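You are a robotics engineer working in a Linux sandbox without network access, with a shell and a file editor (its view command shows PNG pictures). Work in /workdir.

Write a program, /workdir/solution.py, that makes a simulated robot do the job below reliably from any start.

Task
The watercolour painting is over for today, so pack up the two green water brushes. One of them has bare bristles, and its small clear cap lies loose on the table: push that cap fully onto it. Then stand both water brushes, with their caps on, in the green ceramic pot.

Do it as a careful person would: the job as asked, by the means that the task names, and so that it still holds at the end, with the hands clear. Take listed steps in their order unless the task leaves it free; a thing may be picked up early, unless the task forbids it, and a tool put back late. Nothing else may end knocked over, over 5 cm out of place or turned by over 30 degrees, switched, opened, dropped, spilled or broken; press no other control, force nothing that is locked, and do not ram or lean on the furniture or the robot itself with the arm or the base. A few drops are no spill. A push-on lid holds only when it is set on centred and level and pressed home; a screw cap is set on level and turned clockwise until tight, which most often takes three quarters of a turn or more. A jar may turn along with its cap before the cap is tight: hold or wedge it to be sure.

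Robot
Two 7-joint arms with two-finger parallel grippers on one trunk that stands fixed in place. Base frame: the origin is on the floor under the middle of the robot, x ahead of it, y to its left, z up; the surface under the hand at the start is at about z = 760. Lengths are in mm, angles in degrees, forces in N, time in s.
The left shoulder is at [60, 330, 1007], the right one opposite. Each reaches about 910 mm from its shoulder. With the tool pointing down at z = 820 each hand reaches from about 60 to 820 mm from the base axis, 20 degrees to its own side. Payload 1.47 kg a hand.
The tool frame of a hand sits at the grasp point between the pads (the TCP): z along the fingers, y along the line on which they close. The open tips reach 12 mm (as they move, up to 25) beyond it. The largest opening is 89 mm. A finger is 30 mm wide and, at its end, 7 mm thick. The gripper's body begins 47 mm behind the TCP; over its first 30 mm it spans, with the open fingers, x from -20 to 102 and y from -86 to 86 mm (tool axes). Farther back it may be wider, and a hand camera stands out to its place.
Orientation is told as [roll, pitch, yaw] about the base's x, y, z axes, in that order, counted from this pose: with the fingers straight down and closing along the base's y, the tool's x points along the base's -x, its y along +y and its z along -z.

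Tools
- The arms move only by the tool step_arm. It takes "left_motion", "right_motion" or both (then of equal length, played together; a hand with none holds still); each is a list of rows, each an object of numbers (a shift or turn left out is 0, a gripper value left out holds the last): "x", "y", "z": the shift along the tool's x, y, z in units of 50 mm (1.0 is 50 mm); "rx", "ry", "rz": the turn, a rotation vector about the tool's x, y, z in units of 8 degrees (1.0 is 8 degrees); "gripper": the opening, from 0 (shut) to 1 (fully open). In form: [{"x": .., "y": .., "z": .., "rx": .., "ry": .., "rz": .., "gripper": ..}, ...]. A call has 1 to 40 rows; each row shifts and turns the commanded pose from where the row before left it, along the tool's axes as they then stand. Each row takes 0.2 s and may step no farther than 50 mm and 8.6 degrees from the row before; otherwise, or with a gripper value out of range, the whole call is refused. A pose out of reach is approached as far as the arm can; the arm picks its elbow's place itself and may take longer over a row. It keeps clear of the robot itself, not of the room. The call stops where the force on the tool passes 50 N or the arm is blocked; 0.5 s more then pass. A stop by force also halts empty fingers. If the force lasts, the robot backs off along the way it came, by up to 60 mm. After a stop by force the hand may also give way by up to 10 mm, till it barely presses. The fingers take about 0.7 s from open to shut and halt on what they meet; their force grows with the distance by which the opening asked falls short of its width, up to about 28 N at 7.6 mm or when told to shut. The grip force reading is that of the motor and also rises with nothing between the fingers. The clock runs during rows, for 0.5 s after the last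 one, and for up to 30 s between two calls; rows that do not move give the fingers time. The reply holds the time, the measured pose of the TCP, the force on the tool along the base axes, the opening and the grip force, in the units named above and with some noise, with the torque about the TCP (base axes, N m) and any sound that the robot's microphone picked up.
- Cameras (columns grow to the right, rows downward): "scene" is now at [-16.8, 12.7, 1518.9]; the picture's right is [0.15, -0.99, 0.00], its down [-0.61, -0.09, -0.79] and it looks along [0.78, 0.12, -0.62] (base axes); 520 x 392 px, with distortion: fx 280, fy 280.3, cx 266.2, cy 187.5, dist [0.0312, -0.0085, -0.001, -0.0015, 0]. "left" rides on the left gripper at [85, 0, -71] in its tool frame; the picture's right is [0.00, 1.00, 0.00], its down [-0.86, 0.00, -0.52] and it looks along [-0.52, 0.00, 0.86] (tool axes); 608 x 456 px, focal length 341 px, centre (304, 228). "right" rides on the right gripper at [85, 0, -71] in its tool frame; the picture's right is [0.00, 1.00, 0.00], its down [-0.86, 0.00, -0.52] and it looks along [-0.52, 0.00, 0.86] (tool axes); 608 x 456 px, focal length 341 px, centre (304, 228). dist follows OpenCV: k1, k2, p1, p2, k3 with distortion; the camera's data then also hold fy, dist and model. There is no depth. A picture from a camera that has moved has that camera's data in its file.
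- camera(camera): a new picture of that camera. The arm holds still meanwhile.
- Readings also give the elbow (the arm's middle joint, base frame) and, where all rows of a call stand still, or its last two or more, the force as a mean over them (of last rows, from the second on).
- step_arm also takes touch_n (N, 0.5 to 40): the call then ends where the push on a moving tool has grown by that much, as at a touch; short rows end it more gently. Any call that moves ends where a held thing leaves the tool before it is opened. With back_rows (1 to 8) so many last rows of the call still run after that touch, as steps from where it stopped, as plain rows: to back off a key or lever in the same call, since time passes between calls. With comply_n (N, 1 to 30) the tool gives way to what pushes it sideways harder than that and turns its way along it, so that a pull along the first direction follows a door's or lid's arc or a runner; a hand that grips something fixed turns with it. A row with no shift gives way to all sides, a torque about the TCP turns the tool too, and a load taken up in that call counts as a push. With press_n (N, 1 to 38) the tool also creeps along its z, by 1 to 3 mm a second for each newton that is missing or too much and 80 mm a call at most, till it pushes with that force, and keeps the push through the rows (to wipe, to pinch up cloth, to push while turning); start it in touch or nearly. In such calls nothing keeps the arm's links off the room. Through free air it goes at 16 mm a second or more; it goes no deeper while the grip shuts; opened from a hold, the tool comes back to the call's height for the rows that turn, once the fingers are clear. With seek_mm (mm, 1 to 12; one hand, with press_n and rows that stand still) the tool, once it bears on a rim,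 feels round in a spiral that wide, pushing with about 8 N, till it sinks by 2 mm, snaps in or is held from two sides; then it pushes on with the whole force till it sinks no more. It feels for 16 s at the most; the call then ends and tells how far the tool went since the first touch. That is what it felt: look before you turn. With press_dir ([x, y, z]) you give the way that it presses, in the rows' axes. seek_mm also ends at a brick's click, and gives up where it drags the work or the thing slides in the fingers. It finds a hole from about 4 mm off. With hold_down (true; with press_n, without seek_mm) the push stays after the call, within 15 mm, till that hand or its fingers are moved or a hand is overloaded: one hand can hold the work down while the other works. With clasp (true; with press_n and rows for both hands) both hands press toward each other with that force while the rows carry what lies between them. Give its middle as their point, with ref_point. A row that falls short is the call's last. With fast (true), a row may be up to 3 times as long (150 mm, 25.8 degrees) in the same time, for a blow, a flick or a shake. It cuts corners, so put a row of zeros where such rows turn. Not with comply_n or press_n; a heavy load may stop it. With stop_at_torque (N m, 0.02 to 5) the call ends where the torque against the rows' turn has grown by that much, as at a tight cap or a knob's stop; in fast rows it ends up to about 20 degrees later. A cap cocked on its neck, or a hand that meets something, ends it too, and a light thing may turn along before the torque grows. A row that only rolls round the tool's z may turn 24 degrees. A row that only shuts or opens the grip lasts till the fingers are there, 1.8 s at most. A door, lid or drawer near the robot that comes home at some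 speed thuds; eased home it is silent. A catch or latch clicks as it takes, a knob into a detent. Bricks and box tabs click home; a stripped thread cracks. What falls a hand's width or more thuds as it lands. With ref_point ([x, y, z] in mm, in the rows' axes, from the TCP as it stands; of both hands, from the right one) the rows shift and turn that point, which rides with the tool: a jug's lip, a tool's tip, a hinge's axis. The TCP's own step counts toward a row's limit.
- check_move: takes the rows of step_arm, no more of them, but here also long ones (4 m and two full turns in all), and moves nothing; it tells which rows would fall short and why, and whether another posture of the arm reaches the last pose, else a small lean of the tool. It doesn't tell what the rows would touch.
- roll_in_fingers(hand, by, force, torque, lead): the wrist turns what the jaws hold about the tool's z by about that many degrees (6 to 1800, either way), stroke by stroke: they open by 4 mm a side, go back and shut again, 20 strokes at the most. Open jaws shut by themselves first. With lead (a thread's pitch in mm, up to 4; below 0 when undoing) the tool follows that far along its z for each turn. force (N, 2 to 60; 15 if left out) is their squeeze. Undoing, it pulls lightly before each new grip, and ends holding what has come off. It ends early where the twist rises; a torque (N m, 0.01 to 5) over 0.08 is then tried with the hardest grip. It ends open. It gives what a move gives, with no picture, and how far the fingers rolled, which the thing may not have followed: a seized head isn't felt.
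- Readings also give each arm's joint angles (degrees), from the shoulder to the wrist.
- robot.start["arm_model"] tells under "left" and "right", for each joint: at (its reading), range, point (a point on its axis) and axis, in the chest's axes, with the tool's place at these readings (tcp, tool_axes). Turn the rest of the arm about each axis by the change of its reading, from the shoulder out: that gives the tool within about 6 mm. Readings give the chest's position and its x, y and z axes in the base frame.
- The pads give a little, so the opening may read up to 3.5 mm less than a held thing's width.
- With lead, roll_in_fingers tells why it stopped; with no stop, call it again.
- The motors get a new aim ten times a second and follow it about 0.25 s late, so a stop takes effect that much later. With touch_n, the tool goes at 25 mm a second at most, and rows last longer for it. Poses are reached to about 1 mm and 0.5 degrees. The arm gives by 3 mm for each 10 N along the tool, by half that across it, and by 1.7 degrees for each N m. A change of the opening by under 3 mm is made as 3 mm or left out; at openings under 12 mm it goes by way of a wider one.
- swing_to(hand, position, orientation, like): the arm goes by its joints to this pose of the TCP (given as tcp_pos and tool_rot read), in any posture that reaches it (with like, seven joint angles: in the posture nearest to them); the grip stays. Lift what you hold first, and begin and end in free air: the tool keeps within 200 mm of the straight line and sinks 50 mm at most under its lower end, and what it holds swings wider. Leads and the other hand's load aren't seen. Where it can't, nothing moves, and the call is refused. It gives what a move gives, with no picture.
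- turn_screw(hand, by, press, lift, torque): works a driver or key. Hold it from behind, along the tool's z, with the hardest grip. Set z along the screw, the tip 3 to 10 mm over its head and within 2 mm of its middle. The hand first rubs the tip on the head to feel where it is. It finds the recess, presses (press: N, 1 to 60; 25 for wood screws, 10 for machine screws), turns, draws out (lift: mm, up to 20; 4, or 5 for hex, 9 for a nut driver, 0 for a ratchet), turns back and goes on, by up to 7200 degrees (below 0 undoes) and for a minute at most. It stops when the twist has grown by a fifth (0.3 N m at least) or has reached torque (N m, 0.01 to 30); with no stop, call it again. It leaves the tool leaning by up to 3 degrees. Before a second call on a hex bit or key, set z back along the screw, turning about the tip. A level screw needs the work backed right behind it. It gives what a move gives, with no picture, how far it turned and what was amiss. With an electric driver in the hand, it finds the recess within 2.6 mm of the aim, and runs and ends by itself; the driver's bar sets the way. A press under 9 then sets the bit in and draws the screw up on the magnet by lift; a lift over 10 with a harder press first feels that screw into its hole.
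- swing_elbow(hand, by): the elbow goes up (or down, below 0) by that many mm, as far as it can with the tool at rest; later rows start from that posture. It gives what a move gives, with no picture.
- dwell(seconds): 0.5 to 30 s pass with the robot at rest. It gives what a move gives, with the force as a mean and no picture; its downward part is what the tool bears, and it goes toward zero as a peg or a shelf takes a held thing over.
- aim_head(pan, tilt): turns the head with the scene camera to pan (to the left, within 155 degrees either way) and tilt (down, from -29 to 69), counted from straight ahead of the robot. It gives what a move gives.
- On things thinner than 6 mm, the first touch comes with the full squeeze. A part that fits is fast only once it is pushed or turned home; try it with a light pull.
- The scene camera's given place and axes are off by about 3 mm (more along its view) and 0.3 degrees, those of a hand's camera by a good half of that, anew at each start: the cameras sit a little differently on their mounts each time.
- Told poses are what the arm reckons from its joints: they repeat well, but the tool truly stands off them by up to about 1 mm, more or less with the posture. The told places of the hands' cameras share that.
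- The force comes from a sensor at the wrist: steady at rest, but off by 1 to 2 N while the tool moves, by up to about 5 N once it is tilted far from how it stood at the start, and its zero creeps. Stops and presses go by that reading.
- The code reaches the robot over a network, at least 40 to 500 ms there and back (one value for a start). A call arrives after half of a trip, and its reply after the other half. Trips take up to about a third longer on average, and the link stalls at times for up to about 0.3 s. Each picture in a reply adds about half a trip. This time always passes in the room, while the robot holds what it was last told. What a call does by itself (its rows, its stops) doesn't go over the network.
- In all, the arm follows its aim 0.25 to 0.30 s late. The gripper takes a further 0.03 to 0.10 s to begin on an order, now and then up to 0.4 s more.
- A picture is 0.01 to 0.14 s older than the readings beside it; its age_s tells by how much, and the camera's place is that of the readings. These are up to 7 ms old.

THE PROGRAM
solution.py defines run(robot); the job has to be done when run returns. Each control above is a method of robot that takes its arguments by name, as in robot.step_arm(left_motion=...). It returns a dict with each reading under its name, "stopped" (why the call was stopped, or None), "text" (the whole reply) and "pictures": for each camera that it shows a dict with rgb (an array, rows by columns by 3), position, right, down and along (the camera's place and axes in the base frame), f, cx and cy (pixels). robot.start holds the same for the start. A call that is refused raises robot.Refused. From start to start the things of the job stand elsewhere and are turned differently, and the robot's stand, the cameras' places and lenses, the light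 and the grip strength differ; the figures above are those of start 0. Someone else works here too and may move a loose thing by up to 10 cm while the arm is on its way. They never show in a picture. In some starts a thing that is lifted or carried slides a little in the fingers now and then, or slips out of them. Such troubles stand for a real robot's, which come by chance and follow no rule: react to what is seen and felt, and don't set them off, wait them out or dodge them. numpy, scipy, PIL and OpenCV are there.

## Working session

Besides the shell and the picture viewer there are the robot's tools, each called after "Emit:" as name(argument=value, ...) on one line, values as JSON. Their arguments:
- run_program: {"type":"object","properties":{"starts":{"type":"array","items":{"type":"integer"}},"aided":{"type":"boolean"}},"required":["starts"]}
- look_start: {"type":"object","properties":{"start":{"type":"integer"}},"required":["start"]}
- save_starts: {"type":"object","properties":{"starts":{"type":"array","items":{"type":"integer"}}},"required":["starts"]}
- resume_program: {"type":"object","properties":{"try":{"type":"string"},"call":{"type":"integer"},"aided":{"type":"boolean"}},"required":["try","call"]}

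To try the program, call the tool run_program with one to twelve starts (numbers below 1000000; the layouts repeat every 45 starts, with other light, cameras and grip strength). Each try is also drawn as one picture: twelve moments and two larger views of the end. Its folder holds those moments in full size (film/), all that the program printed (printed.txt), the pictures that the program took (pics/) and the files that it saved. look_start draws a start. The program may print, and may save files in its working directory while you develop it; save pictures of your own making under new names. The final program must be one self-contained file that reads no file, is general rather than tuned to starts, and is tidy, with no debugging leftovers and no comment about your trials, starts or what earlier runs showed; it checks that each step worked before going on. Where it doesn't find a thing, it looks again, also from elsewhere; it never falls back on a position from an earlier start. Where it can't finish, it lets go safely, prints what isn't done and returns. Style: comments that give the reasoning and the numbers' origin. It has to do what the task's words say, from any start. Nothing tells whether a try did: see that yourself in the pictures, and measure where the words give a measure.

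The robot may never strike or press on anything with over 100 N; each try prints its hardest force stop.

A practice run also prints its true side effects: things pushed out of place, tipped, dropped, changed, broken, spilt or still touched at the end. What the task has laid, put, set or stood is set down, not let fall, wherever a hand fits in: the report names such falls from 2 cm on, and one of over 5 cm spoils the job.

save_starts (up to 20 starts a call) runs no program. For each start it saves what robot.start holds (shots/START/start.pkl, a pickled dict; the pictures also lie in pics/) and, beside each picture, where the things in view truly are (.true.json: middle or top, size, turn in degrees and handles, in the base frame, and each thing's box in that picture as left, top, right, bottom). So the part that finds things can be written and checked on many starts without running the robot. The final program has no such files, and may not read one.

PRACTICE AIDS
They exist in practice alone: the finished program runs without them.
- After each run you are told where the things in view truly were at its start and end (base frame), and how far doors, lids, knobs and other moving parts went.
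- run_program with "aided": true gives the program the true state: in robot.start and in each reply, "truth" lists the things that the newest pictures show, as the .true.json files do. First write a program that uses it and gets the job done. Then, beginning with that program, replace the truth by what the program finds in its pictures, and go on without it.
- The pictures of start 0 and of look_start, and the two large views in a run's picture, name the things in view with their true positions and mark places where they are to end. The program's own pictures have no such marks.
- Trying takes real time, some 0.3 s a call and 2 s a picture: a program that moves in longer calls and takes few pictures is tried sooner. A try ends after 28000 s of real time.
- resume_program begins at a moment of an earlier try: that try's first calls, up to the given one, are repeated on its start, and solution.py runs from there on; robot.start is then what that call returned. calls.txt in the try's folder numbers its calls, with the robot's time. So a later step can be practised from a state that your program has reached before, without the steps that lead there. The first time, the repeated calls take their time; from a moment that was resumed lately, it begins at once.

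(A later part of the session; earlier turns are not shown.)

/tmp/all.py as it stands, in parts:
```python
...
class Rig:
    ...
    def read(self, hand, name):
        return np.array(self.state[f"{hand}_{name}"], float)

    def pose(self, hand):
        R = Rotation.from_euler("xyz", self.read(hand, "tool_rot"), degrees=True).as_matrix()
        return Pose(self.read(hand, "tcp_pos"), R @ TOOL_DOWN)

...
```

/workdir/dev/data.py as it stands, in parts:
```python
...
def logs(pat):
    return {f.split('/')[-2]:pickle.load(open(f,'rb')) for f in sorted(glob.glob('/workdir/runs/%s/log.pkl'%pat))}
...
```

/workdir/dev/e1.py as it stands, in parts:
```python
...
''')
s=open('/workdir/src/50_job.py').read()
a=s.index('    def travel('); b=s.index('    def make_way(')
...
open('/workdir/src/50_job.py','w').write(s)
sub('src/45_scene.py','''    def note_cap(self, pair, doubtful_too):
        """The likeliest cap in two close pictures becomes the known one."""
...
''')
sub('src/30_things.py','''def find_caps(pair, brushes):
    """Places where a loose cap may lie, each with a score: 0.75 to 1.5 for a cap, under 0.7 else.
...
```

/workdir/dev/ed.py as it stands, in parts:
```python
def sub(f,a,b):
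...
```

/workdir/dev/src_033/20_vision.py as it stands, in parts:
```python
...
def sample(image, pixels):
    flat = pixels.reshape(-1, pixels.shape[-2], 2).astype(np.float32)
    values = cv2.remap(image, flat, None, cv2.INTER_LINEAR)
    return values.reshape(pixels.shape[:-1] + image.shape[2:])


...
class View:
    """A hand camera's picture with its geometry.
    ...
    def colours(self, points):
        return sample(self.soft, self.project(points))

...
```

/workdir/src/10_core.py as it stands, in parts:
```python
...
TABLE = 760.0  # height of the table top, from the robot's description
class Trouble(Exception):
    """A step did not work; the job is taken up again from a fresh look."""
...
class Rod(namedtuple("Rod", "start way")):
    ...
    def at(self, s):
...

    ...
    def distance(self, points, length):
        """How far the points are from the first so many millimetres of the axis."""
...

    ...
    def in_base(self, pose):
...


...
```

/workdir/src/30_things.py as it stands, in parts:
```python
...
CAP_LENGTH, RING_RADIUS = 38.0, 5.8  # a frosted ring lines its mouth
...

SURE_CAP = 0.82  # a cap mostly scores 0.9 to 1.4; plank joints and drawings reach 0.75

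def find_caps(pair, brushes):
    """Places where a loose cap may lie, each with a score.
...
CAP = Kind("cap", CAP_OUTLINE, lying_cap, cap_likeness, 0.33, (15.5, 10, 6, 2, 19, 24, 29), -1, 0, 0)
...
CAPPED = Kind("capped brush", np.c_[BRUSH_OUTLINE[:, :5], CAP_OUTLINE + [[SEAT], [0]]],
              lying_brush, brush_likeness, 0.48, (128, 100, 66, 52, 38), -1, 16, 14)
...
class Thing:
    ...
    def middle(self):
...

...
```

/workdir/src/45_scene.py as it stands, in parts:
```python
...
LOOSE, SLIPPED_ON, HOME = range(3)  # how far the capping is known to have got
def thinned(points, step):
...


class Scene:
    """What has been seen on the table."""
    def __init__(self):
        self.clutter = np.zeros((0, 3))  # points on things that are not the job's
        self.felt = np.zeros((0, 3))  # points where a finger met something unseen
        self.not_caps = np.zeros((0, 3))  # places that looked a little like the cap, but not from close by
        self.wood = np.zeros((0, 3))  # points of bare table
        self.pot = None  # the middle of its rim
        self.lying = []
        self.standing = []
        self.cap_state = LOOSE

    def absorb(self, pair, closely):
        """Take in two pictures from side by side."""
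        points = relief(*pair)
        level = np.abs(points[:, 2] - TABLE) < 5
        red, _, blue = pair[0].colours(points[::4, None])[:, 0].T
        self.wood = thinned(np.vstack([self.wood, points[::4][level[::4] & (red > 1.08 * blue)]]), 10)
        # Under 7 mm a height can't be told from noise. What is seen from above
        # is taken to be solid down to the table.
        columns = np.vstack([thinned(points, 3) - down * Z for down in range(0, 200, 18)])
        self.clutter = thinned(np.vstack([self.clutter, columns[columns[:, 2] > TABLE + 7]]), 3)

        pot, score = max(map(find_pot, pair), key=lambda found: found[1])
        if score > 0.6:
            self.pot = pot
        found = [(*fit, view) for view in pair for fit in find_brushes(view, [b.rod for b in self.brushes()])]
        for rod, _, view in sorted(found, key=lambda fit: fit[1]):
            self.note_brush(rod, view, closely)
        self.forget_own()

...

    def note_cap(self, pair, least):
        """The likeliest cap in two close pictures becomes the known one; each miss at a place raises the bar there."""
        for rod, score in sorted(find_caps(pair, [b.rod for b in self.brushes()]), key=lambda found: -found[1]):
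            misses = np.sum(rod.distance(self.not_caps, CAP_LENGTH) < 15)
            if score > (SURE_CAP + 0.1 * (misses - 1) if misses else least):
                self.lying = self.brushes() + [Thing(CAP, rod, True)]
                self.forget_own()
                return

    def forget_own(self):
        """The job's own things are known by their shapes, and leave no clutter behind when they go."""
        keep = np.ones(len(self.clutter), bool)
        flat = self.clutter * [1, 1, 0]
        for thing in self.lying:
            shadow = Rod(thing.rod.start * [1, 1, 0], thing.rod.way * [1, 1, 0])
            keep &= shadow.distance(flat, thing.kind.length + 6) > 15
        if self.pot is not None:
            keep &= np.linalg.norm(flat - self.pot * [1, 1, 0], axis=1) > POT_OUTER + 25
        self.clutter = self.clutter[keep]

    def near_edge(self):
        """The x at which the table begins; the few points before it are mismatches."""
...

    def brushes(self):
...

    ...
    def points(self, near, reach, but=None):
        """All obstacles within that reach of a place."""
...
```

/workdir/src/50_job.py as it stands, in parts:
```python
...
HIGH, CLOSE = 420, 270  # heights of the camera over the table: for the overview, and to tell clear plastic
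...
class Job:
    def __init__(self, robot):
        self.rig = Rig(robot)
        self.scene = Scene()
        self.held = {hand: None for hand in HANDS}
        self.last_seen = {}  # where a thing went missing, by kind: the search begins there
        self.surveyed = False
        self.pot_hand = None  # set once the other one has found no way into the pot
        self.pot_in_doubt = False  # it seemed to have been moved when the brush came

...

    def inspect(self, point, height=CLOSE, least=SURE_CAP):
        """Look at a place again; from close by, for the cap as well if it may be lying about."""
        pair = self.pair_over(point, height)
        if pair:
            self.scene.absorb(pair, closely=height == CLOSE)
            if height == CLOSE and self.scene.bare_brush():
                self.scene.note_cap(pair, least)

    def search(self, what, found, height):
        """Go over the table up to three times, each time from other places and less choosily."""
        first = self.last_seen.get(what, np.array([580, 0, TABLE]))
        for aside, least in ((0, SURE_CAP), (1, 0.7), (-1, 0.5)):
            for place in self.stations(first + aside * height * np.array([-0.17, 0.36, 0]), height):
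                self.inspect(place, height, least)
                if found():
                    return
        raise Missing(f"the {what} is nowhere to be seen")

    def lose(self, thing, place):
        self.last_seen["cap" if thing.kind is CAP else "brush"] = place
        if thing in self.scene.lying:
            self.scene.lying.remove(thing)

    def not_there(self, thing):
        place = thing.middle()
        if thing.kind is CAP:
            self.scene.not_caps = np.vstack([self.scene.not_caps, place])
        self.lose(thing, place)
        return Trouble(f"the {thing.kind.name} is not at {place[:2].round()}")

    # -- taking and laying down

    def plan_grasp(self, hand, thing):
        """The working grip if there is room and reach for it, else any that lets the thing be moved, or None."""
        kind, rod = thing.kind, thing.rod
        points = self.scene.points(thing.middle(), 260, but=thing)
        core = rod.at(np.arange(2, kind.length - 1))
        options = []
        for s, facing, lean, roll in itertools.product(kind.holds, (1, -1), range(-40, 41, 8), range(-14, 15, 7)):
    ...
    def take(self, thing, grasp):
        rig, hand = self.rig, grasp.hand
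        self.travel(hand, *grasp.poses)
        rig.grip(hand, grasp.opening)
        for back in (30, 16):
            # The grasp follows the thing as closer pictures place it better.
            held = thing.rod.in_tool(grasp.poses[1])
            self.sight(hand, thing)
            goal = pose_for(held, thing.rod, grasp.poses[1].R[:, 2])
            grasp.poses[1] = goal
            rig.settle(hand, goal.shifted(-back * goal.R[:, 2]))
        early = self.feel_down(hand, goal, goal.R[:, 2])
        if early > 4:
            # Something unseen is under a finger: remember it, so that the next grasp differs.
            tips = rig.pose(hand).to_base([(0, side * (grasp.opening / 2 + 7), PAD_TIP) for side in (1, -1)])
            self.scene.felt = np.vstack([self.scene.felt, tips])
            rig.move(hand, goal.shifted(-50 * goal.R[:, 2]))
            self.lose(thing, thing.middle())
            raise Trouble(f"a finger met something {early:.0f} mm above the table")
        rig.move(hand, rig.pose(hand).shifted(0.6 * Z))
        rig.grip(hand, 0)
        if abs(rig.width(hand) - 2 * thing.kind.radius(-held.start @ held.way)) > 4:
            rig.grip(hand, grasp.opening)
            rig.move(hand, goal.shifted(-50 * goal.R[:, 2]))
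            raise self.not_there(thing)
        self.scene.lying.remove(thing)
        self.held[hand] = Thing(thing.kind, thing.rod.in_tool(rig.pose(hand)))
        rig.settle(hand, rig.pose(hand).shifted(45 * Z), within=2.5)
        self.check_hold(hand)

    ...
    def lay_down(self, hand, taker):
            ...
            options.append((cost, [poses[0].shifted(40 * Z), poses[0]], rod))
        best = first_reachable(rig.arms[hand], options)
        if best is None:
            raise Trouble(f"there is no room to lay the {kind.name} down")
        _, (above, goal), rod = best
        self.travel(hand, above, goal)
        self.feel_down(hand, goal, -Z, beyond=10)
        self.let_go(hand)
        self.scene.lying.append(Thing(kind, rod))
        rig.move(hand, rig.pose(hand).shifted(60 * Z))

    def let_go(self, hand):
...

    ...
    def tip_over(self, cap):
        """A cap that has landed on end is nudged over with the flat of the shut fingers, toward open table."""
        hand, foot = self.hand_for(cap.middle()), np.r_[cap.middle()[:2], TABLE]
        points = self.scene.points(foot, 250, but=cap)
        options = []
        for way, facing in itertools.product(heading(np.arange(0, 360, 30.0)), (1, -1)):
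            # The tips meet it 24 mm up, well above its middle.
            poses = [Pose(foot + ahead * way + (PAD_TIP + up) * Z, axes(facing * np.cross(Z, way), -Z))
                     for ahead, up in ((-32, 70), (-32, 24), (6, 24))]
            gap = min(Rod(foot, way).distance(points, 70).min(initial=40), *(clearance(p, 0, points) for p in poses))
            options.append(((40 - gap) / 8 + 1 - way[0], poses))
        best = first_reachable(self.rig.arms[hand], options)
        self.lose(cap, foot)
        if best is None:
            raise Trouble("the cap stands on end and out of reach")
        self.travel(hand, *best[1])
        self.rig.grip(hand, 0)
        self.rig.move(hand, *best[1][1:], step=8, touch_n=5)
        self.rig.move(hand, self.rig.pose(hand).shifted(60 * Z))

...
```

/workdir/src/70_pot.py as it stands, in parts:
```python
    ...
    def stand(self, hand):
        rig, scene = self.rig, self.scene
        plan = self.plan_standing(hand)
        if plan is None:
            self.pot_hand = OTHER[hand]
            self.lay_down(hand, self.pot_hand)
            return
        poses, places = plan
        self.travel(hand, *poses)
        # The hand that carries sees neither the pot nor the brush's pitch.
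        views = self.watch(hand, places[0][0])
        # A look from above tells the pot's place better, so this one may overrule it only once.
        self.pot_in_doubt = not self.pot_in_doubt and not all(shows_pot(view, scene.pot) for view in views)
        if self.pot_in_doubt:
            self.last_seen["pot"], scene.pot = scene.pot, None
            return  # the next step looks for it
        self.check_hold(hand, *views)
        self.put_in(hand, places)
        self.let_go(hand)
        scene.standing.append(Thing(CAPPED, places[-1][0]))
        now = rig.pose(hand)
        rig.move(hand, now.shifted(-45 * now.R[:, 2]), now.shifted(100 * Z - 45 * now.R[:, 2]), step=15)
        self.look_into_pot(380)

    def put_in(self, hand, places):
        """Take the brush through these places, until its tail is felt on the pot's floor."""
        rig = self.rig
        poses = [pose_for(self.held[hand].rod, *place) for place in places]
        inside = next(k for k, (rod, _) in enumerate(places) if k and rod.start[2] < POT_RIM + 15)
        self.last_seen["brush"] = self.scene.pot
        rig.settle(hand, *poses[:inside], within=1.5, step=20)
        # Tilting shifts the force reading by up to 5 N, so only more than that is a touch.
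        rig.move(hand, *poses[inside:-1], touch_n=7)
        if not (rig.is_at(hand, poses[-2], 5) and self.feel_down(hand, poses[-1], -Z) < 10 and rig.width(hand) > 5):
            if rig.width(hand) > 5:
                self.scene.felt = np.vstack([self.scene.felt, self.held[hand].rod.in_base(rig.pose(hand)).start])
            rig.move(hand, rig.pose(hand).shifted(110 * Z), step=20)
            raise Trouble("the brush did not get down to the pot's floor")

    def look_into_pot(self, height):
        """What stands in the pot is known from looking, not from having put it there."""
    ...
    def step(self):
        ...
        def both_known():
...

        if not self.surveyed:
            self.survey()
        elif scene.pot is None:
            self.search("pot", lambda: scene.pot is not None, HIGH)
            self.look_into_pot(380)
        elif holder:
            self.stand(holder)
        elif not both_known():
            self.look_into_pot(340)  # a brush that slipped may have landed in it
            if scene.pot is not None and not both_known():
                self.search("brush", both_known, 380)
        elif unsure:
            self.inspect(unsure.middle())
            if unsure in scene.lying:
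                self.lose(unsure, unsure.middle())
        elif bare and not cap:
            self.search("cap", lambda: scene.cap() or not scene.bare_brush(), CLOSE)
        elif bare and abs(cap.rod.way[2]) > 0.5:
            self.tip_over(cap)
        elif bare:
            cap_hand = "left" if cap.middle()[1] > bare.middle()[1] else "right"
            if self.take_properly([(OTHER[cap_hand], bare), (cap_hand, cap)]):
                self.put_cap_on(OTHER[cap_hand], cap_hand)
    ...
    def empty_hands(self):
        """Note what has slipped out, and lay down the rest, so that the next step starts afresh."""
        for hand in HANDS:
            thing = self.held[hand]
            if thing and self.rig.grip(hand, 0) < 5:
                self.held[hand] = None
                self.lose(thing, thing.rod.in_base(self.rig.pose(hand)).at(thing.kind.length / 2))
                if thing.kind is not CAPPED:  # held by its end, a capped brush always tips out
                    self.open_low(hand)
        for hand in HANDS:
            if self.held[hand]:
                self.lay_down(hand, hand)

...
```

```bash
cd /workdir; cp -r src dev/src_036; python3 - <<'E'
import sys,re; sys.path.insert(0,'dev')
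from ed import sub
sub('src/30_things.py','SURE_CAP = 0.82  # a cap mostly scores 0.9 to 1.4; plank joints and drawings reach 0.75',
 'SURE_CAP = 1.0  # a cap mostly scores 1.05 to 1.45; drawings and the edges of boards reach 0.98')
s=open('src/45_scene.py').read()
a=s.index('    def note_cap('); b=s.index('    def forget_own(')
s=s[:a]+'''    def note_cap(self, pair, lenience):
        """The likeliest cap in two close pictures becomes the known one.

        The bar is lower near the place where it was last seen, and rises with each miss at a place.
        """
        for rod, score in sorted(find_caps(pair, [b.rod for b in self.brushes()]), key=lambda found: -found[1]):
            cap = Thing(CAP, rod, True)
            away = np.linalg.norm(cap.middle() - self.last_seen.get("cap", np.inf))
            misses = np.sum(rod.distance(self.not_caps, CAP_LENGTH) < 15)
            if score > SURE_CAP - lenience - 0.2 * max(0, 1 - away / 250) + 0.15 * misses:
                self.lying = self.brushes() + [cap]
                self.forget_own()
                if score > SURE_CAP:
                    self.expect(cap)
                return

    def expect(self, thing):
        self.last_seen["cap" if thing.kind is CAP else "brush"] = np.r_[thing.middle()[:2], TABLE]

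    def lose(self, thing):
        """It is not where it was thought to lie, or can't be had there; so it must be looked for again."""
        self.lying.remove(thing)
        if thing.kind is CAP:
            self.not_caps = np.vstack([self.not_caps, thing.middle()])
        else:
            self.expect(thing)

    def lose_pot(self):
        self.last_seen["pot"], self.pot = self.pot, None

'''+s[b:]
open('src/45_scene.py','w').write(s)
sub('src/45_scene.py','''        self.cap_state = LOOSE
''','''        self.cap_state = LOOSE
        self.last_seen = {}  # by name; a search begins there
''')
sub('src/45_scene.py','''# places that looked a little like the cap, but not from close by''','''# places where the cap seemed to be, but could not be taken''')
sub('src/50_job.py','''        self.last_seen = {}  # where a thing went missing, by kind: the search begins there
''','')
sub('src/50_job.py','def inspect(self, point, height=CLOSE, least=SURE_CAP):','def inspect(self, point, height=CLOSE, lenience=0.0):')
sub('src/50_job.py','self.scene.note_cap(pair, least)','self.scene.note_cap(pair, lenience)')
sub('src/50_job.py','first = self.last_seen.get(','first = self.scene.last_seen.get(')
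sub('src/50_job.py','for aside, least in ((0, SURE_CAP), (1, 0.7), (-1, 0.5)):','for aside, lenience in ((0, 0.0), (1, 0.2), (-1, 0.4)):')
sub('src/50_job.py','self.inspect(place, height, least)','self.inspect(place, height, lenience)')
s=open('src/50_job.py').read()
a=s.index('    def lose(self'); b=s.index('    # -- taking and laying down')
s=s[:a]+'''    def not_there(self, thing):
        self.scene.lose(thing)
        return Trouble(f"the {thing.kind.name} is not at {thing.middle()[:2].round()}")

'''+s[b:]
s=s.replace('self.lose(thing, thing.middle())','self.scene.lose(thing)').replace('self.lose(cap, foot)','self.scene.lose(cap)')
s=s.replace('''        self.scene.lying.append(Thing(kind, rod))
''','''        self.scene.lying.append(Thing(kind, rod))
        self.scene.expect(self.scene.lying[-1])
''')
open('src/50_job.py','w').write(s)
s=open('src/70_pot.py').read()
s=s.replace('self.last_seen["pot"], scene.pot = scene.pot, None','scene.lose_pot()')
s=s.replace('''        self.last_seen["brush"] = self.scene.pot
''','')
s=s.replace('''        self.put_in(hand, places)
        self.let_go(hand)
        scene.standing.append(Thing(CAPPED, places[-1][0]))
''','''        self.put_in(hand, places)
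        self.let_go(hand)
        scene.standing.append(Thing(CAPPED, places[-1][0]))
        scene.expect(scene.standing[-1])
''')
s=s.replace('self.lose(unsure, unsure.middle())','scene.lose(unsure)')
s=s.replace('self.lose(thing, thing.rod.in_base(self.rig.pose(hand)).at(thing.kind.length / 2))','self.scene.expect(Thing(thing.kind, thing.rod.in_base(self.rig.pose(hand))))')
open('src/70_pot.py','w').write(s)
E
grep -n "\.lose\|last_seen\|\.expect" src/*.py; awk 'length>120{print FILENAME":"FNR": "length}' src/*.py; ./build.sh
```

```text
src/45_scene.py:24:        self.last_seen = {}  # by name; a search begins there
src/45_scene.py:70:            away = np.linalg.norm(cap.middle() - self.last_seen.get("cap", np.inf))
src/45_scene.py:76:                    self.expect(cap)
src/45_scene.py:80:        self.last_seen["cap" if thing.kind is CAP else "brush"] = np.r_[thing.middle()[:2], TABLE]
src/45_scene.py:88:            self.expect(thing)
src/45_scene.py:91:        self.last_seen["pot"], self.pot = self.pot, None
src/50_job.py:206:        first = self.scene.last_seen.get(what, np.array([580, 0, TABLE]))
src/50_job.py:215:        self.scene.lose(thing)
src/50_job.py:273:            self.scene.lose(thing)
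src/50_job.py:356:        self.scene.expect(self.scene.lying[-1])
src/50_job.py:389:        self.scene.lose(cap)
src/50_job.py:407:                    self.scene.lose(thing)
src/70_pot.py:70:            scene.lose_pot()
src/70_pot.py:76:        scene.expect(scene.standing[-1])
src/70_pot.py:103:            scene.lose_pot()
src/70_pot.py:135:                scene.lose(unsure)
src/70_pot.py:160:                self.scene.expect(Thing(thing.kind, thing.rod.in_base(self.rig.pose(hand))))
built
```

```bash
cd /workdir; python3 - <<'E'
import sys,re; sys.path.insert(0,'dev')
from ed import sub
sub('src/20_vision.py','''    flat = pixels.reshape(-1, pixels.shape[-2], 2).astype(np.float32)
    values = cv2.remap(image, flat, None, cv2.INTER_LINEAR)
    return values.reshape(pixels.shape[:-1] + image.shape[2:])
''','''    """The image's values at any array of pixels, which OpenCV takes only as a block of limited height."""
    count = pixels.size // 2
    block = np.zeros((count // 512 + 1, 512, 2), np.float32)
    block.reshape(-1, 2)[:count] = pixels.reshape(-1, 2)
    values = cv2.remap(image, block, None, cv2.INTER_LINEAR).reshape(-1, *image.shape[2:])
    return values[:count].reshape(pixels.shape[:-1] + image.shape[2:])
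''')
sub('src/45_scene.py','''        level = np.abs(points[:, 2] - TABLE) < 5
        red, _, blue = pair[0].colours(points[::4, None])[:, 0].T
        self.wood = thinned(np.vstack([self.wood, points[::4][level[::4] & (red > 1.08 * blue)]]), 10)
''','''        level = points[np.abs(points[:, 2] - TABLE) < 5][::4]
        red, _, blue = pair[0].colours(level).T
        self.wood = thinned(np.vstack([self.wood, level[red > 1.08 * blue]]), 10)
''')
sub('src/70_pot.py','''        elif not both_known():
            self.look_into_pot(340)  # a brush that slipped may have landed in it
''','''        elif not (scene.brushes() and both_known()):
            self.look_into_pot(340)  # a brush that slipped may have landed in it
''')
E
cat src/*.py > solution.py; python3 -c "import solution" && cd dev && python3 - <<'E'
from lib import *
L=list(logs('036_start211').values())[0]; s=Scene(); t0=time.time()
for a,b in zip(L[:12:2],L[1:12:2]): s.absorb([View(e['pic'],L[13]['mounts'][e['hand']],L[13]['gains'][e['hand']]) for e in (a,b)],False)
print(time.time()-t0,s.pot,[(t.kind.name,t.rod.start,t.paleness) for t in s.lying],len(s.wood),s.near_edge())
for a,b in ((L[12],L[13]),(L[14],L[15])):
    pair=[View(e['pic'],e['mounts'][e['hand']],e['gains'][e['hand']]) for e in (a,b)]
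    s.absorb(pair,True); s.note_cap(pair,0); print([(t.kind.name,t.rod.start,t.paleness) for t in s.lying],s.last_seen)
print(sample(np.zeros((5,5,3),np.float32),np.zeros((0,2))).shape)
E
```

```text
9.747239351272583 [357.28 121.42 860.  ] [('capped brush', array([776.69, 211.69, 764.4 ]), np.float32(1.7827196)), ('bare brush', array([ 653.04, -256.83,  764.4 ]), np.float32(0.44849864))] 5523 290.0
[('bare brush', array([ 653.04, -256.83,  764.4 ]), np.float32(0.44849864)), ('capped brush', array([776.44, 212.46, 764.4 ]), np.float32(1.2792612)), ('cap', array([766.82, 173.41, 766.49]), 0.95)] {'cap': array([749.23, 180.52, 760.  ])}
[('capped brush', array([776.44, 212.46, 764.4 ]), np.float32(1.2792612)), ('cap', array([766.82, 173.41, 766.49]), 0.95), ('bare brush', array([ 652.32, -256.99,  764.4 ]), np.float32(0.4182527))] {'cap': array([749.23, 180.52, 760.  ])}
(0, 3)
```

Emit:
run_program(starts=[455,460,463,466,467,471])

```text
start 455: the program ran to its end; ended at 1005 s after 773 calls; force stops 0; side effects: none; picture: runs/037_start455/film.png
truly, at the start (base frame, mm): painting water brush middle [652.0, -182.0, 768.0], turned -179.0 degrees; spare water brush middle [705.0, 197.0, 768.0], turned -79.0 degrees; black gesso jar lid middle [669.0, 270.0, 814.0], turned 5.0 degrees; black gesso jar middle [669.0, 270.0, 789.0], turned 5.0 degrees; spare water brush cap middle [646.0, 185.0, 771.0], turned -79.0 degrees; upper clip handle middle [712.0, 235.0, 770.0], turned to -0.0 degrees (shut 0.0, open 24.0); wide letter clip middle [715.0, 231.0, 764.0], turned -142.0 degrees; heat tool switch middle [719.0, 375.0, 804.0], slid to 0.0 (shut 0.0, open 8.0); brush pot middle [566.0, -180.0, 810.0], turned -19.0 degrees; matte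 medium cap middle [844.0, 218.0, 863.0], turned -38.0 degrees; painting water brush cap middle [750.0, 180.0, 765.0], turned -112.0 degrees; heat tool middle [722.0, 411.0, 782.0], turned 86.0 degrees; matte medium bottle middle [844.0, 218.0, 814.0], turned -38.0 degrees; stamped watercolour card middle [667.0, -9.0, 760.0], its own corners [[584.0, 87.0, 760.0], [593.0, -131.0, 760.0], [722.0, -125.0, 760.0], [794.0, 96.0, 760.0]], 100% lying open; journal cover middle [883.0, 315.0, 786.0], turned to -0.0 degrees (shut 0.0, open 189.0); art journal middle [883.0, 317.0, 772.0], turned -97.0 degrees
truly, at the end (base frame, mm): spare water brush middle [678.0, 211.0, 768.0], turned -100.0 degrees; flat gesso brush middle [659.0, 534.0, 765.0], turned -2.0 degrees; white art board middle [660.0, -500.0, 761.0], turned -3.0 degrees; heat tool cord middle [695.0, 540.0, 767.0]; black ink pad lid middle [660.0, -720.0, 774.0], turned -94.0 degrees; black ink pad middle [660.0, -720.0, 767.0], turned -94.0 degrees; heat tool middle [722.0, 411.0, 782.0], turned 86.0 degrees; painting water brush cap middle [536.0, -207.0, 898.0], turned -2.0 degrees; heat tool switch middle [719.0, 375.0, 804.0], slid to 0.0 (shut 0.0, open 8.0); black gesso jar lid middle [669.0, 270.0, 814.0], turned 5.0 degrees; black gesso jar middle [669.0, 270.0, 789.0], turned 5.0 degrees; quarter sheet of kitchen paper middle [730.0, -346.0, 760.0], its own corners [[669.0, -298.0, 760.0], [682.0, -407.0, 760.0], [791.0, -395.0, 760.0], [778.0, -285.0, 760.0]], 100% lying open; spare water brush cap middle [619.0, 221.0, 771.0], turned -100.0 degrees; brush pot middle [566.0, -180.0, 810.0], turned -19.0 degrees; peony rubber stamp middle [840.0, -575.0, 771.0], turned -95.0 degrees; sprig rubber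 stamp middle [830.0, -470.0, 771.0], turned -86.0 degrees
truly, parts that move: upper clip handle turns from 0 (shut) to 24 (open) degrees: -0 at the start, -0 to -0 on the way, -0 at the end; heat tool switch slides from 0 (shut) to 8 (open) mm: 0 at the start, 0 to 0 on the way, 0 at the end; journal cover turns from 0 (shut) to 189 (open) degrees: -0 at the start, -0 to -0 on the way, -0 at the end
Trying again: the right arm was stopped: stopped in row 2 (right hand): the held thing left the tool; the commanded pose is now the measured one.
Trying again: the left arm was stopped: stopped in row 2 (left hand): the held thing left the tool; the commanded pose is now the measured one.
Trying again: a finger met something 6 mm above the table.
Trying again: a finger met something 6 mm above the table.
Trying again: a finger met something 6 mm above the table.
Trying again: a finger met something 6 mm above the table.
Trying again: a finger met something 6 mm above the table.
Trying again: a finger met something 6 mm above the table.
Trying again: a finger met something 6 mm above the table.
Trying again: a finger met something 6 mm above the table.
Trying again: a finger met something 6 mm above the table.
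Trying again: a finger met something 6 mm above the table.
Trying again: a finger met something 6 mm above the table.
Trying again: a finger met something 6 mm above the table.
Trying again: a finger met something 6 mm above the table.
Trying again: a finger met something 6 mm above the table.
Trying again: a finger met something 6 mm above the table.
Giving up: too many steps went wrong.
Not done: only 1 of the 2 water brushes are known to stand in the pot.

start 460: the program ran to its end; ended at 382 s after 234 calls; force stops 0; side effects: none; picture: runs/037_start460/film.png
truly, at the start (base frame, mm): painting water brush middle [602.0, -132.0, 768.0], turned -179.0 degrees; brush pot top [496.0, 199.0, 767.0], turned -166.0 degrees; spare water brush middle [655.0, 247.0, 768.0], turned -79.0 degrees; brush pot middle [496.0, 199.0, 810.0], turned -166.0 degrees; stamped watercolour card middle [617.0, 42.0, 760.0], its own corners [[534.0, 137.0, 760.0], [543.0, -80.0, 760.0], [672.0, -74.0, 760.0], [744.0, 146.0, 760.0]], 100% lying open; black gesso jar lid middle [619.0, 320.0, 814.0], turned 5.0 degrees; spare water brush cap middle [596.0, 235.0, 771.0], turned -79.0 degrees; black gesso jar middle [619.0, 320.0, 789.0], turned 5.0 degrees; quarter sheet of kitchen paper middle [675.0, -295.0, 760.0], its own corners [[613.0, -248.0, 760.0], [628.0, -357.0, 760.0], [737.0, -342.0, 760.0], [722.0, -233.0, 760.0]], 100% lying open; black disc magnet middle [779.0, -136.0, 770.0], turned -98.0 degrees; black disc magnet middle [778.0, -157.0, 770.0], turned -84.0 degrees; black disc magnet middle [780.0, -174.0, 770.0], turned -87.0 degrees; upper clip handle middle [662.0, 285.0, 770.0], turned to -0.0 degrees (shut 0.0, open 24.0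); black disc magnet middle [797.0, -137.0, 770.0], turned -70.0 degrees; black disc magnet middle [796.0, -154.0, 770.0], turned -102.0 degrees; wide letter clip middle [665.0, 281.0, 764.0], turned -142.0 degrees
truly, at the end (base frame, mm): painting water brush middle [475.0, 184.0, 840.0], turned -63.0 degrees; spare water brush middle [495.0, 188.0, 831.0], turned -21.0 degrees; flat gesso brush middle [609.0, 584.0, 765.0], turned -2.0 degrees; black ink pad lid middle [610.0, -670.0, 774.0], turned -94.0 degrees; black ink pad middle [610.0, -670.0, 767.0], turned -94.0 degrees; heat tool cord middle [645.0, 590.0, 767.0]; white art board middle [610.0, -450.0, 761.0], turned -3.0 degrees; heat tool middle [671.0, 461.0, 782.0], turned 86.0 degrees; black gesso jar lid middle [619.0, 320.0, 814.0], turned 5.0 degrees; black gesso jar middle [619.0, 320.0, 789.0], turned 5.0 degrees; painting water brush cap middle [462.0, 177.0, 898.0], turned -6.0 degrees; peony rubber stamp middle [790.0, -525.0, 771.0], turned -95.0 degrees; tulip rubber stamp middle [785.0, -635.0, 771.0], turned -87.0 degrees; brush pot middle [496.0, 199.0, 810.0], turned -166.0 degrees; upper clip handle middle [662.0, 285.0, 770.0], turned to -0.0 degrees (shut 0.0, open 24.0); spare water brush cap middle [476.0, 160.0, 880.0], turned -21.0 degrees
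truly, parts that move: upper clip handle turns from 0 (shut) to 24 (open) degrees: -0 at the start, -0 to -0 on the way, -0 at the end; heat tool switch slides from 0 (shut) to 8 (open) mm: 0 at the start, 0 to 0 on the way, 0 at the end; journal cover turns from 0 (shut) to 189 (open) degrees: -0 at the start, -0 to -0 on the way, -0 at the end

start 463: the program ran to its end; ended at 421 s after 248 calls; force stops 0; side effects: none; picture: runs/037_start463/film.png
truly, at the start (base frame, mm): painting water brush middle [652.0, -232.0, 768.0], turned -179.0 degrees; brush pot top [585.0, -58.0, 767.0], turned 116.0 degrees; spare water brush middle [705.0, 147.0, 768.0], turned -79.0 degrees; black gesso jar lid middle [669.0, 220.0, 814.0], turned 5.0 degrees; spare water brush cap middle [646.0, 135.0, 771.0], turned -79.0 degrees; black gesso jar middle [669.0, 220.0, 789.0], turned 5.0 degrees; brush pot middle [585.0, -58.0, 810.0], turned 116.0 degrees; upper clip handle middle [712.0, 185.0, 770.0], turned to -0.0 degrees (shut 0.0, open 24.0); wide letter clip middle [715.0, 181.0, 764.0], turned -142.0 degrees; heat tool switch middle [719.0, 325.0, 804.0], slid to 0.0 (shut 0.0, open 8.0); heat tool middle [722.0, 361.0, 782.0], turned 86.0 degrees; painting water brush cap middle [750.0, 130.0, 765.0], turned -112.0 degrees; stamped watercolour card middle [667.0, -59.0, 760.0], its own corners [[584.0, 37.0, 760.0], [593.0, -181.0, 760.0], [722.0, -175.0, 760.0], [794.0, 46.0, 760.0]], 100% lying open; matte medium cap middle [844.0, 168.0, 863.0], turned -38.0 degrees
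truly, at the end (base frame, mm): painting water brush middle [577.0, -68.0, 832.0], turned -138.0 degrees; spare water brush middle [597.0, -75.0, 836.0], turned 30.0 degrees; flat gesso brush middle [659.0, 484.0, 765.0], turned -2.0 degrees; white art board middle [660.0, -550.0, 761.0], turned -3.0 degrees; heat tool cord middle [695.0, 490.0, 767.0]; black ink pad lid middle [660.0, -770.0, 774.0], turned -94.0 degrees; black ink pad middle [660.0, -770.0, 767.0], turned -94.0 degrees; quarter sheet of kitchen paper middle [725.0, -395.0, 760.0], its own corners [[663.0, -348.0, 760.0], [678.0, -457.0, 760.0], [787.0, -442.0, 760.0], [772.0, -333.0, 760.0]], 100% lying open; heat tool middle [722.0, 361.0, 782.0], turned 86.0 degrees; black gesso jar lid middle [669.0, 220.0, 814.0], turned 5.0 degrees; sprig rubber stamp middle [830.0, -520.0, 771.0], turned -86.0 degrees
truly, parts that move: upper clip handle turns from 0 (shut) to 24 (open) degrees: -0 at the start, -0 to -0 on the way, -0 at the end; heat tool switch slides from 0 (shut) to 8 (open) mm: 0 at the start, 0 to 0 on the way, 0 at the end; journal cover turns from 0 (shut) to 189 (open) degrees: -0 at the start, -0 to -0 on the way, -0 at the end

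start 466: the program ran to its end; ended at 357 s after 219 calls; force stops 0; side effects: none; picture: runs/037_start466/film.png
truly, at the start (base frame, mm): painting water brush middle [702.0, -132.0, 768.0], turned -179.0 degrees; spare water brush middle [755.0, 247.0, 768.0], turned -79.0 degrees; brush pot middle [638.0, 156.0, 810.0], turned -173.0 degrees; black ink pad lid middle [710.0, -670.0, 774.0], turned -94.0 degrees; black gesso jar lid middle [719.0, 320.0, 814.0], turned 5.0 degrees; black ink pad middle [710.0, -670.0, 767.0], turned -94.0 degrees; spare water brush cap middle [696.0, 235.0, 771.0], turned -79.0 degrees; black gesso jar middle [719.0, 320.0, 789.0], turned 5.0 degrees; white art board middle [710.0, -450.0, 761.0], turned -3.0 degrees; upper clip handle middle [762.0, 285.0, 770.0], turned to -0.0 degrees (shut 0.0, open 24.0); wide letter clip middle [765.0, 281.0, 764.0], turned -142.0 degrees; heat tool switch middle [769.0, 425.0, 804.0], slid to 0.0 (shut 0.0, open 8.0); heat tool middle [772.0, 461.0, 782.0], turned 86.0 degrees; painting water brush cap middle [800.0, 230.0, 765.0], turned -112.0 degrees; stamped watercolour card middle [718.0, 41.0, 760.0], its own corners [[634.0, 137.0, 760.0], [643.0, -81.0, 760.0], [772.0, -75.0, 760.0], [844.0, 146.0, 760.0]], 100% lying open; tulip rubber stamp middle [885.0, -635.0, 771.0], turned -87.0 degrees
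truly, at the end (base frame, mm): painting water brush middle [639.0, 130.0, 841.0], turned -92.0 degrees; spare water brush middle [630.0, 148.0, 831.0], turned -17.0 degrees; flat gesso brush middle [709.0, 584.0, 765.0], turned -2.0 degrees; black ink pad lid middle [710.0, -670.0, 774.0], turned -94.0 degrees; black ink pad middle [710.0, -670.0, 767.0], turned -94.0 degrees; white art board middle [710.0, -450.0, 761.0], turned -3.0 degrees; heat tool cord middle [745.0, 590.0, 767.0]; heat tool middle [772.0, 461.0, 782.0], turned 86.0 degrees; black gesso jar lid middle [719.0, 320.0, 814.0], turned 5.0 degrees; black gesso jar middle [719.0, 320.0, 789.0], turned 5.0 degrees
truly, parts that move: upper clip handle turns from 0 (shut) to 24 (open) degrees: -0 at the start, -0 to -0 on the way, -0 at the end; heat tool switch slides from 0 (shut) to 8 (open) mm: 0 at the start, 0 to 0 on the way, 0 at the end; journal cover turns from 0 (shut) to 189 (open) degrees: -0 at the start, -0 to -0 on the way, -0 at the end

start 467: the program ran to its end; ended at 378 s after 231 calls; force stops 0; side effects: none; picture: runs/037_start467/film.png
truly, at the start (base frame, mm): painting water brush middle [702.0, -232.0, 768.0], turned -179.0 degrees; spare water brush middle [755.0, 147.0, 768.0], turned -79.0 degrees; black gesso jar lid middle [719.0, 220.0, 814.0], turned 5.0 degrees; black gesso jar middle [719.0, 220.0, 789.0], turned 5.0 degrees; brush pot middle [600.0, 53.0, 810.0], turned -161.0 degrees; spare water brush cap middle [696.0, 135.0, 771.0], turned -79.0 degrees; heat tool switch middle [769.0, 325.0, 804.0], slid to 0.0 (shut 0.0, open 8.0); upper clip handle middle [762.0, 185.0, 770.0], turned to -0.0 degrees (shut 0.0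, open 24.0); wide letter clip middle [765.0, 181.0, 764.0], turned -142.0 degrees; heat tool middle [772.0, 361.0, 782.0], turned 86.0 degrees; painting water brush cap middle [800.0, 130.0, 765.0], turned -112.0 degrees; matte medium cap middle [894.0, 168.0, 863.0], turned -38.0 degrees; flat gesso brush middle [709.0, 484.0, 765.0], turned -2.0 degrees; heat tool cord middle [745.0, 490.0, 767.0]; matte medium bottle middle [894.0, 168.0, 814.0], turned -38.0 degrees; stamped watercolour card middle [717.0, -59.0, 760.0], its own corners [[634.0, 37.0, 760.0], [643.0, -181.0, 760.0], [772.0, -175.0, 760.0], [844.0, 46.0, 760.0]], 100% lying open
truly, at the end (base frame, mm): painting water brush middle [585.0, 54.0, 832.0], turned -26.0 degrees; spare water brush middle [598.0, 40.0, 831.0], turned -62.0 degrees; white art board middle [710.0, -550.0, 761.0], turned -3.0 degrees; flat gesso brush middle [709.0, 484.0, 765.0], turned -2.0 degrees; heat tool cord middle [745.0, 490.0, 767.0]; black ink pad lid middle [710.0, -770.0, 774.0], turned -94.0 degrees; black ink pad middle [710.0, -770.0, 767.0], turned -94.0 degrees; quarter sheet of kitchen paper middle [775.0, -395.0, 760.0], its own corners [[713.0, -348.0, 760.0], [728.0, -457.0, 760.0], [837.0, -442.0, 760.0], [822.0, -333.0, 760.0]], 100% lying open; heat tool middle [772.0, 361.0, 782.0], turned 86.0 degrees
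truly, parts that move: heat tool switch slides from 0 (shut) to 8 (open) mm: 0 at the start, 0 to 0 on the way, 0 at the end; upper clip handle turns from 0 (shut) to 24 (open) degrees: -0 at the start, -0 to -0 on the way, -0 at the end; journal cover turns from 0 (shut) to 189 (open) degrees: -0 at the start, -0 to -0 on the way, -0 at the end

start 471: the program ran to its end; ended at 556 s after 373 calls; force stops 0; side effects: none; picture: runs/037_start471/film.png
truly, at the start (base frame, mm): painting water brush middle [702.0, -232.0, 768.0], turned -179.0 degrees; brush pot top [520.0, -218.0, 767.0], turned -178.0 degrees; spare water brush middle [755.0, 147.0, 768.0], turned -79.0 degrees; brush pot middle [520.0, -218.0, 810.0], turned -178.0 degrees; black gesso jar lid middle [719.0, 220.0, 814.0], turned 5.0 degrees; spare water brush cap middle [696.0, 135.0, 771.0], turned -79.0 degrees
truly, at the end (base frame, mm): painting water brush middle [505.0, -238.0, 839.0], turned -88.0 degrees; brush pot top [520.0, -218.0, 767.0], turned -178.0 degrees; spare water brush middle [512.0, -212.0, 831.0], turned 171.0 degrees; painting water brush cap middle [497.0, -253.0, 897.0], turned 92.0 degrees; flat gesso brush middle [709.0, 484.0, 765.0], turned -2.0 degrees; white art board middle [710.0, -550.0, 761.0], turned -3.0 degrees; heat tool cord middle [745.0, 490.0, 767.0]; spare water brush cap middle [486.0, -191.0, 881.0], turned 171.0 degrees; black ink pad lid middle [710.0, -770.0, 774.0], turned -94.0 degrees; brush pot middle [520.0, -218.0, 810.0], turned -178.0 degrees; black ink pad middle [710.0, -770.0, 767.0], turned -94.0 degrees; quarter sheet of kitchen paper middle [775.0, -395.0, 760.0], its own corners [[713.0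, -348.0, 760.0], [728.0, -457.0, 760.0], [837.0, -442.0, 760.0], [822.0, -333.0, 760.0]], 100% lying open; heat tool middle [772.0, 361.0, 782.0], turned 86.0 degrees
truly, parts that move: upper clip handle turns from 0 (shut) to 24 (open) degrees: -0 at the start, -0 to -0 on the way, -0 at the end; journal cover turns from 0 (shut) to 189 (open) degrees: -0 at the start, -0 to -0 on the way, -0 at the end; heat tool switch slides from 0 (shut) to 8 (open) mm: 0 at the start, 0 to 0 on the way, 0 at the end
Trying again: the left arm was stopped: stopped in row 5 (left hand): the held thing left the tool; the commanded pose is now the measured one.
Trying again: the right arm was stopped: stopped in row 2 (right hand): the held thing left the tool; the commanded pose is now the measured one.
```

```bash
cd /workdir; ls runs/037_start455/pics | grep png | tr '\n' ' '; cat dev/mont.py; cat runs/037_start455/pics/$(ls runs/037_start455/pics | grep json | sed -n 20p) | head -c 600
```

```text
000_left.png 000_right.png 000_scene.png 004_left.png 007_left.png 011_left.png 014_left.png 017_left.png 021_left.png 026_right.png 029_right.png 032_right.png 036_right.png 039_right.png 043_right.png 047_left.png 050_left.png 054_right.png 057_right.png 063_right.png 065_right.png 083_right.png 086_right.png 090_right.png 093_right.png 097_right.png 100_right.png 105_right.png 108_right.png 117_right.png 130_right.png 133_right.png 138_left.png 140_left.png 148_left.png 160_left.png 164_left.png 168_right.png 171_right.png 178_right.png 183_left.png 185_left.png 191_left.png 200_left.png 201_right.png 204_left.png 218_left.png 219_right.png 245_left.png 246_right.png 258_left.png 259_right.png 273_right.png 277_left.png 292_right.png 295_right.png 300_left.png 304_left.png 313_right.png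 316_right.png 323_left.png 326_left.png 329_left.png 332_left.png 336_left.png 338_left.png 346_right.png 349_right.png 355_left.png 358_left.png 362_left.png 365_left.png 369_left.png 371_left.png 380_right.png 383_right.png 390_left.png 393_left.png 396_left.png 399_left.png 403_left.png 406_left.png 415_right.png 418_right.png 424_left.png 427_left.png 430_left.png 434_left.png 438_left.png 440_left.png 447_right.png 450_right.png 457_left.png 460_left.png 463_left.png 466_left.png 470_left.png 472_left.png 479_right.png 482_right.png 489_left.png 492_left.png 495_left.png 498_left.png 502_left.png 504_left.png 512_right.png 515_right.png 521_left.png 524_left.png 527_left.png 530_left.png 534_left.png 536_left.png 544_right.png 547_right.png 553_left.png 556_left.png 559_left.png 562_left.png 566_left.png 569_left.png 576_right.png 579_right.png 585_left.png 588_left.png 591_left.png 594_left.png 599_left.png 601_left.png 608_right.png 611_right.png 617_left.png 620_left.png 623_left.png 626_left.png 630_left.png 633_left.png 642_right.png 645_right.png 651_left.png 654_left.png 657_left.png 660_left.png 664_left.png 666_left.png 674_right.png 677_right.png 683_left.png 686_left.png 689_left.png 692_left.png 696_left.png 698_left.png 708_right.png 711_right.png 717_left.png 720_left.png 723_left.png 726_left.png 730_left.png 732_left.png 739_right.png 742_right.png 749_left.png 752_left.png 755_left.png 758_left.png 762_left.png 764_left.png 771_right.png 774_right.png 780_left.png 783_left.png 787_left.png 790_left.png 794_left.png 798_left.png 805_right.png 808_right.png 814_left.png 817_left.png 820_left.png 823_left.png import sys,cv2,numpy as np
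def mont(ims,cols=2,out='/workdir/v.png',scale=1,labels=None):
    ims=[cv2.imread(i) if isinstance(i,str) else i for i in ims]
    ims=[cv2.cvtColor(i,cv2.COLOR_GRAY2BGR) if i.ndim==2 else i for i in ims]
    ims=[cv2.resize(i,None,fx=scale,fy=scale,interpolation=cv2.INTER_CUBIC if scale>1 else cv2.INTER_AREA) for i in ims]
    h=max(i.shape[0] for i in ims);w=max(i.shape[1] for i in ims)
    rows=(len(ims)+cols-1)//cols
    M=np.zeros((rows*h,cols*w,3),np.uint8)
    for k,i in enumerate(ims):
        M[k//cols*h:k//cols*h+i.shape[0],k%cols*w:k%cols*w+i.shape[1]]=i
        if labels: cv2.putText(M,str(labels[k]),(k%cols*w+3,k//cols*h+14),0,0.45,(0,255,255),1)
    cv2.imwrite(out,M)
if __name__=='__main__':
    import os
    a=sys.argv[1:]
    mont(a[3:],int(a[1]),'/workdir/'+a[0],float(a[2]),[os.path.basename(x) for x in a[3:]])
{"position": [653.2, -363.8, 882.2], "right": [-1.0, -0.0087, 0.0024], "down": [-0.0031, 0.5752, 0.818], "along": [-0.0086, 0.818, -0.5752], "f": 340.9, "cx": 304.0, "cy": 228.0, "age_s": 0.073}
```

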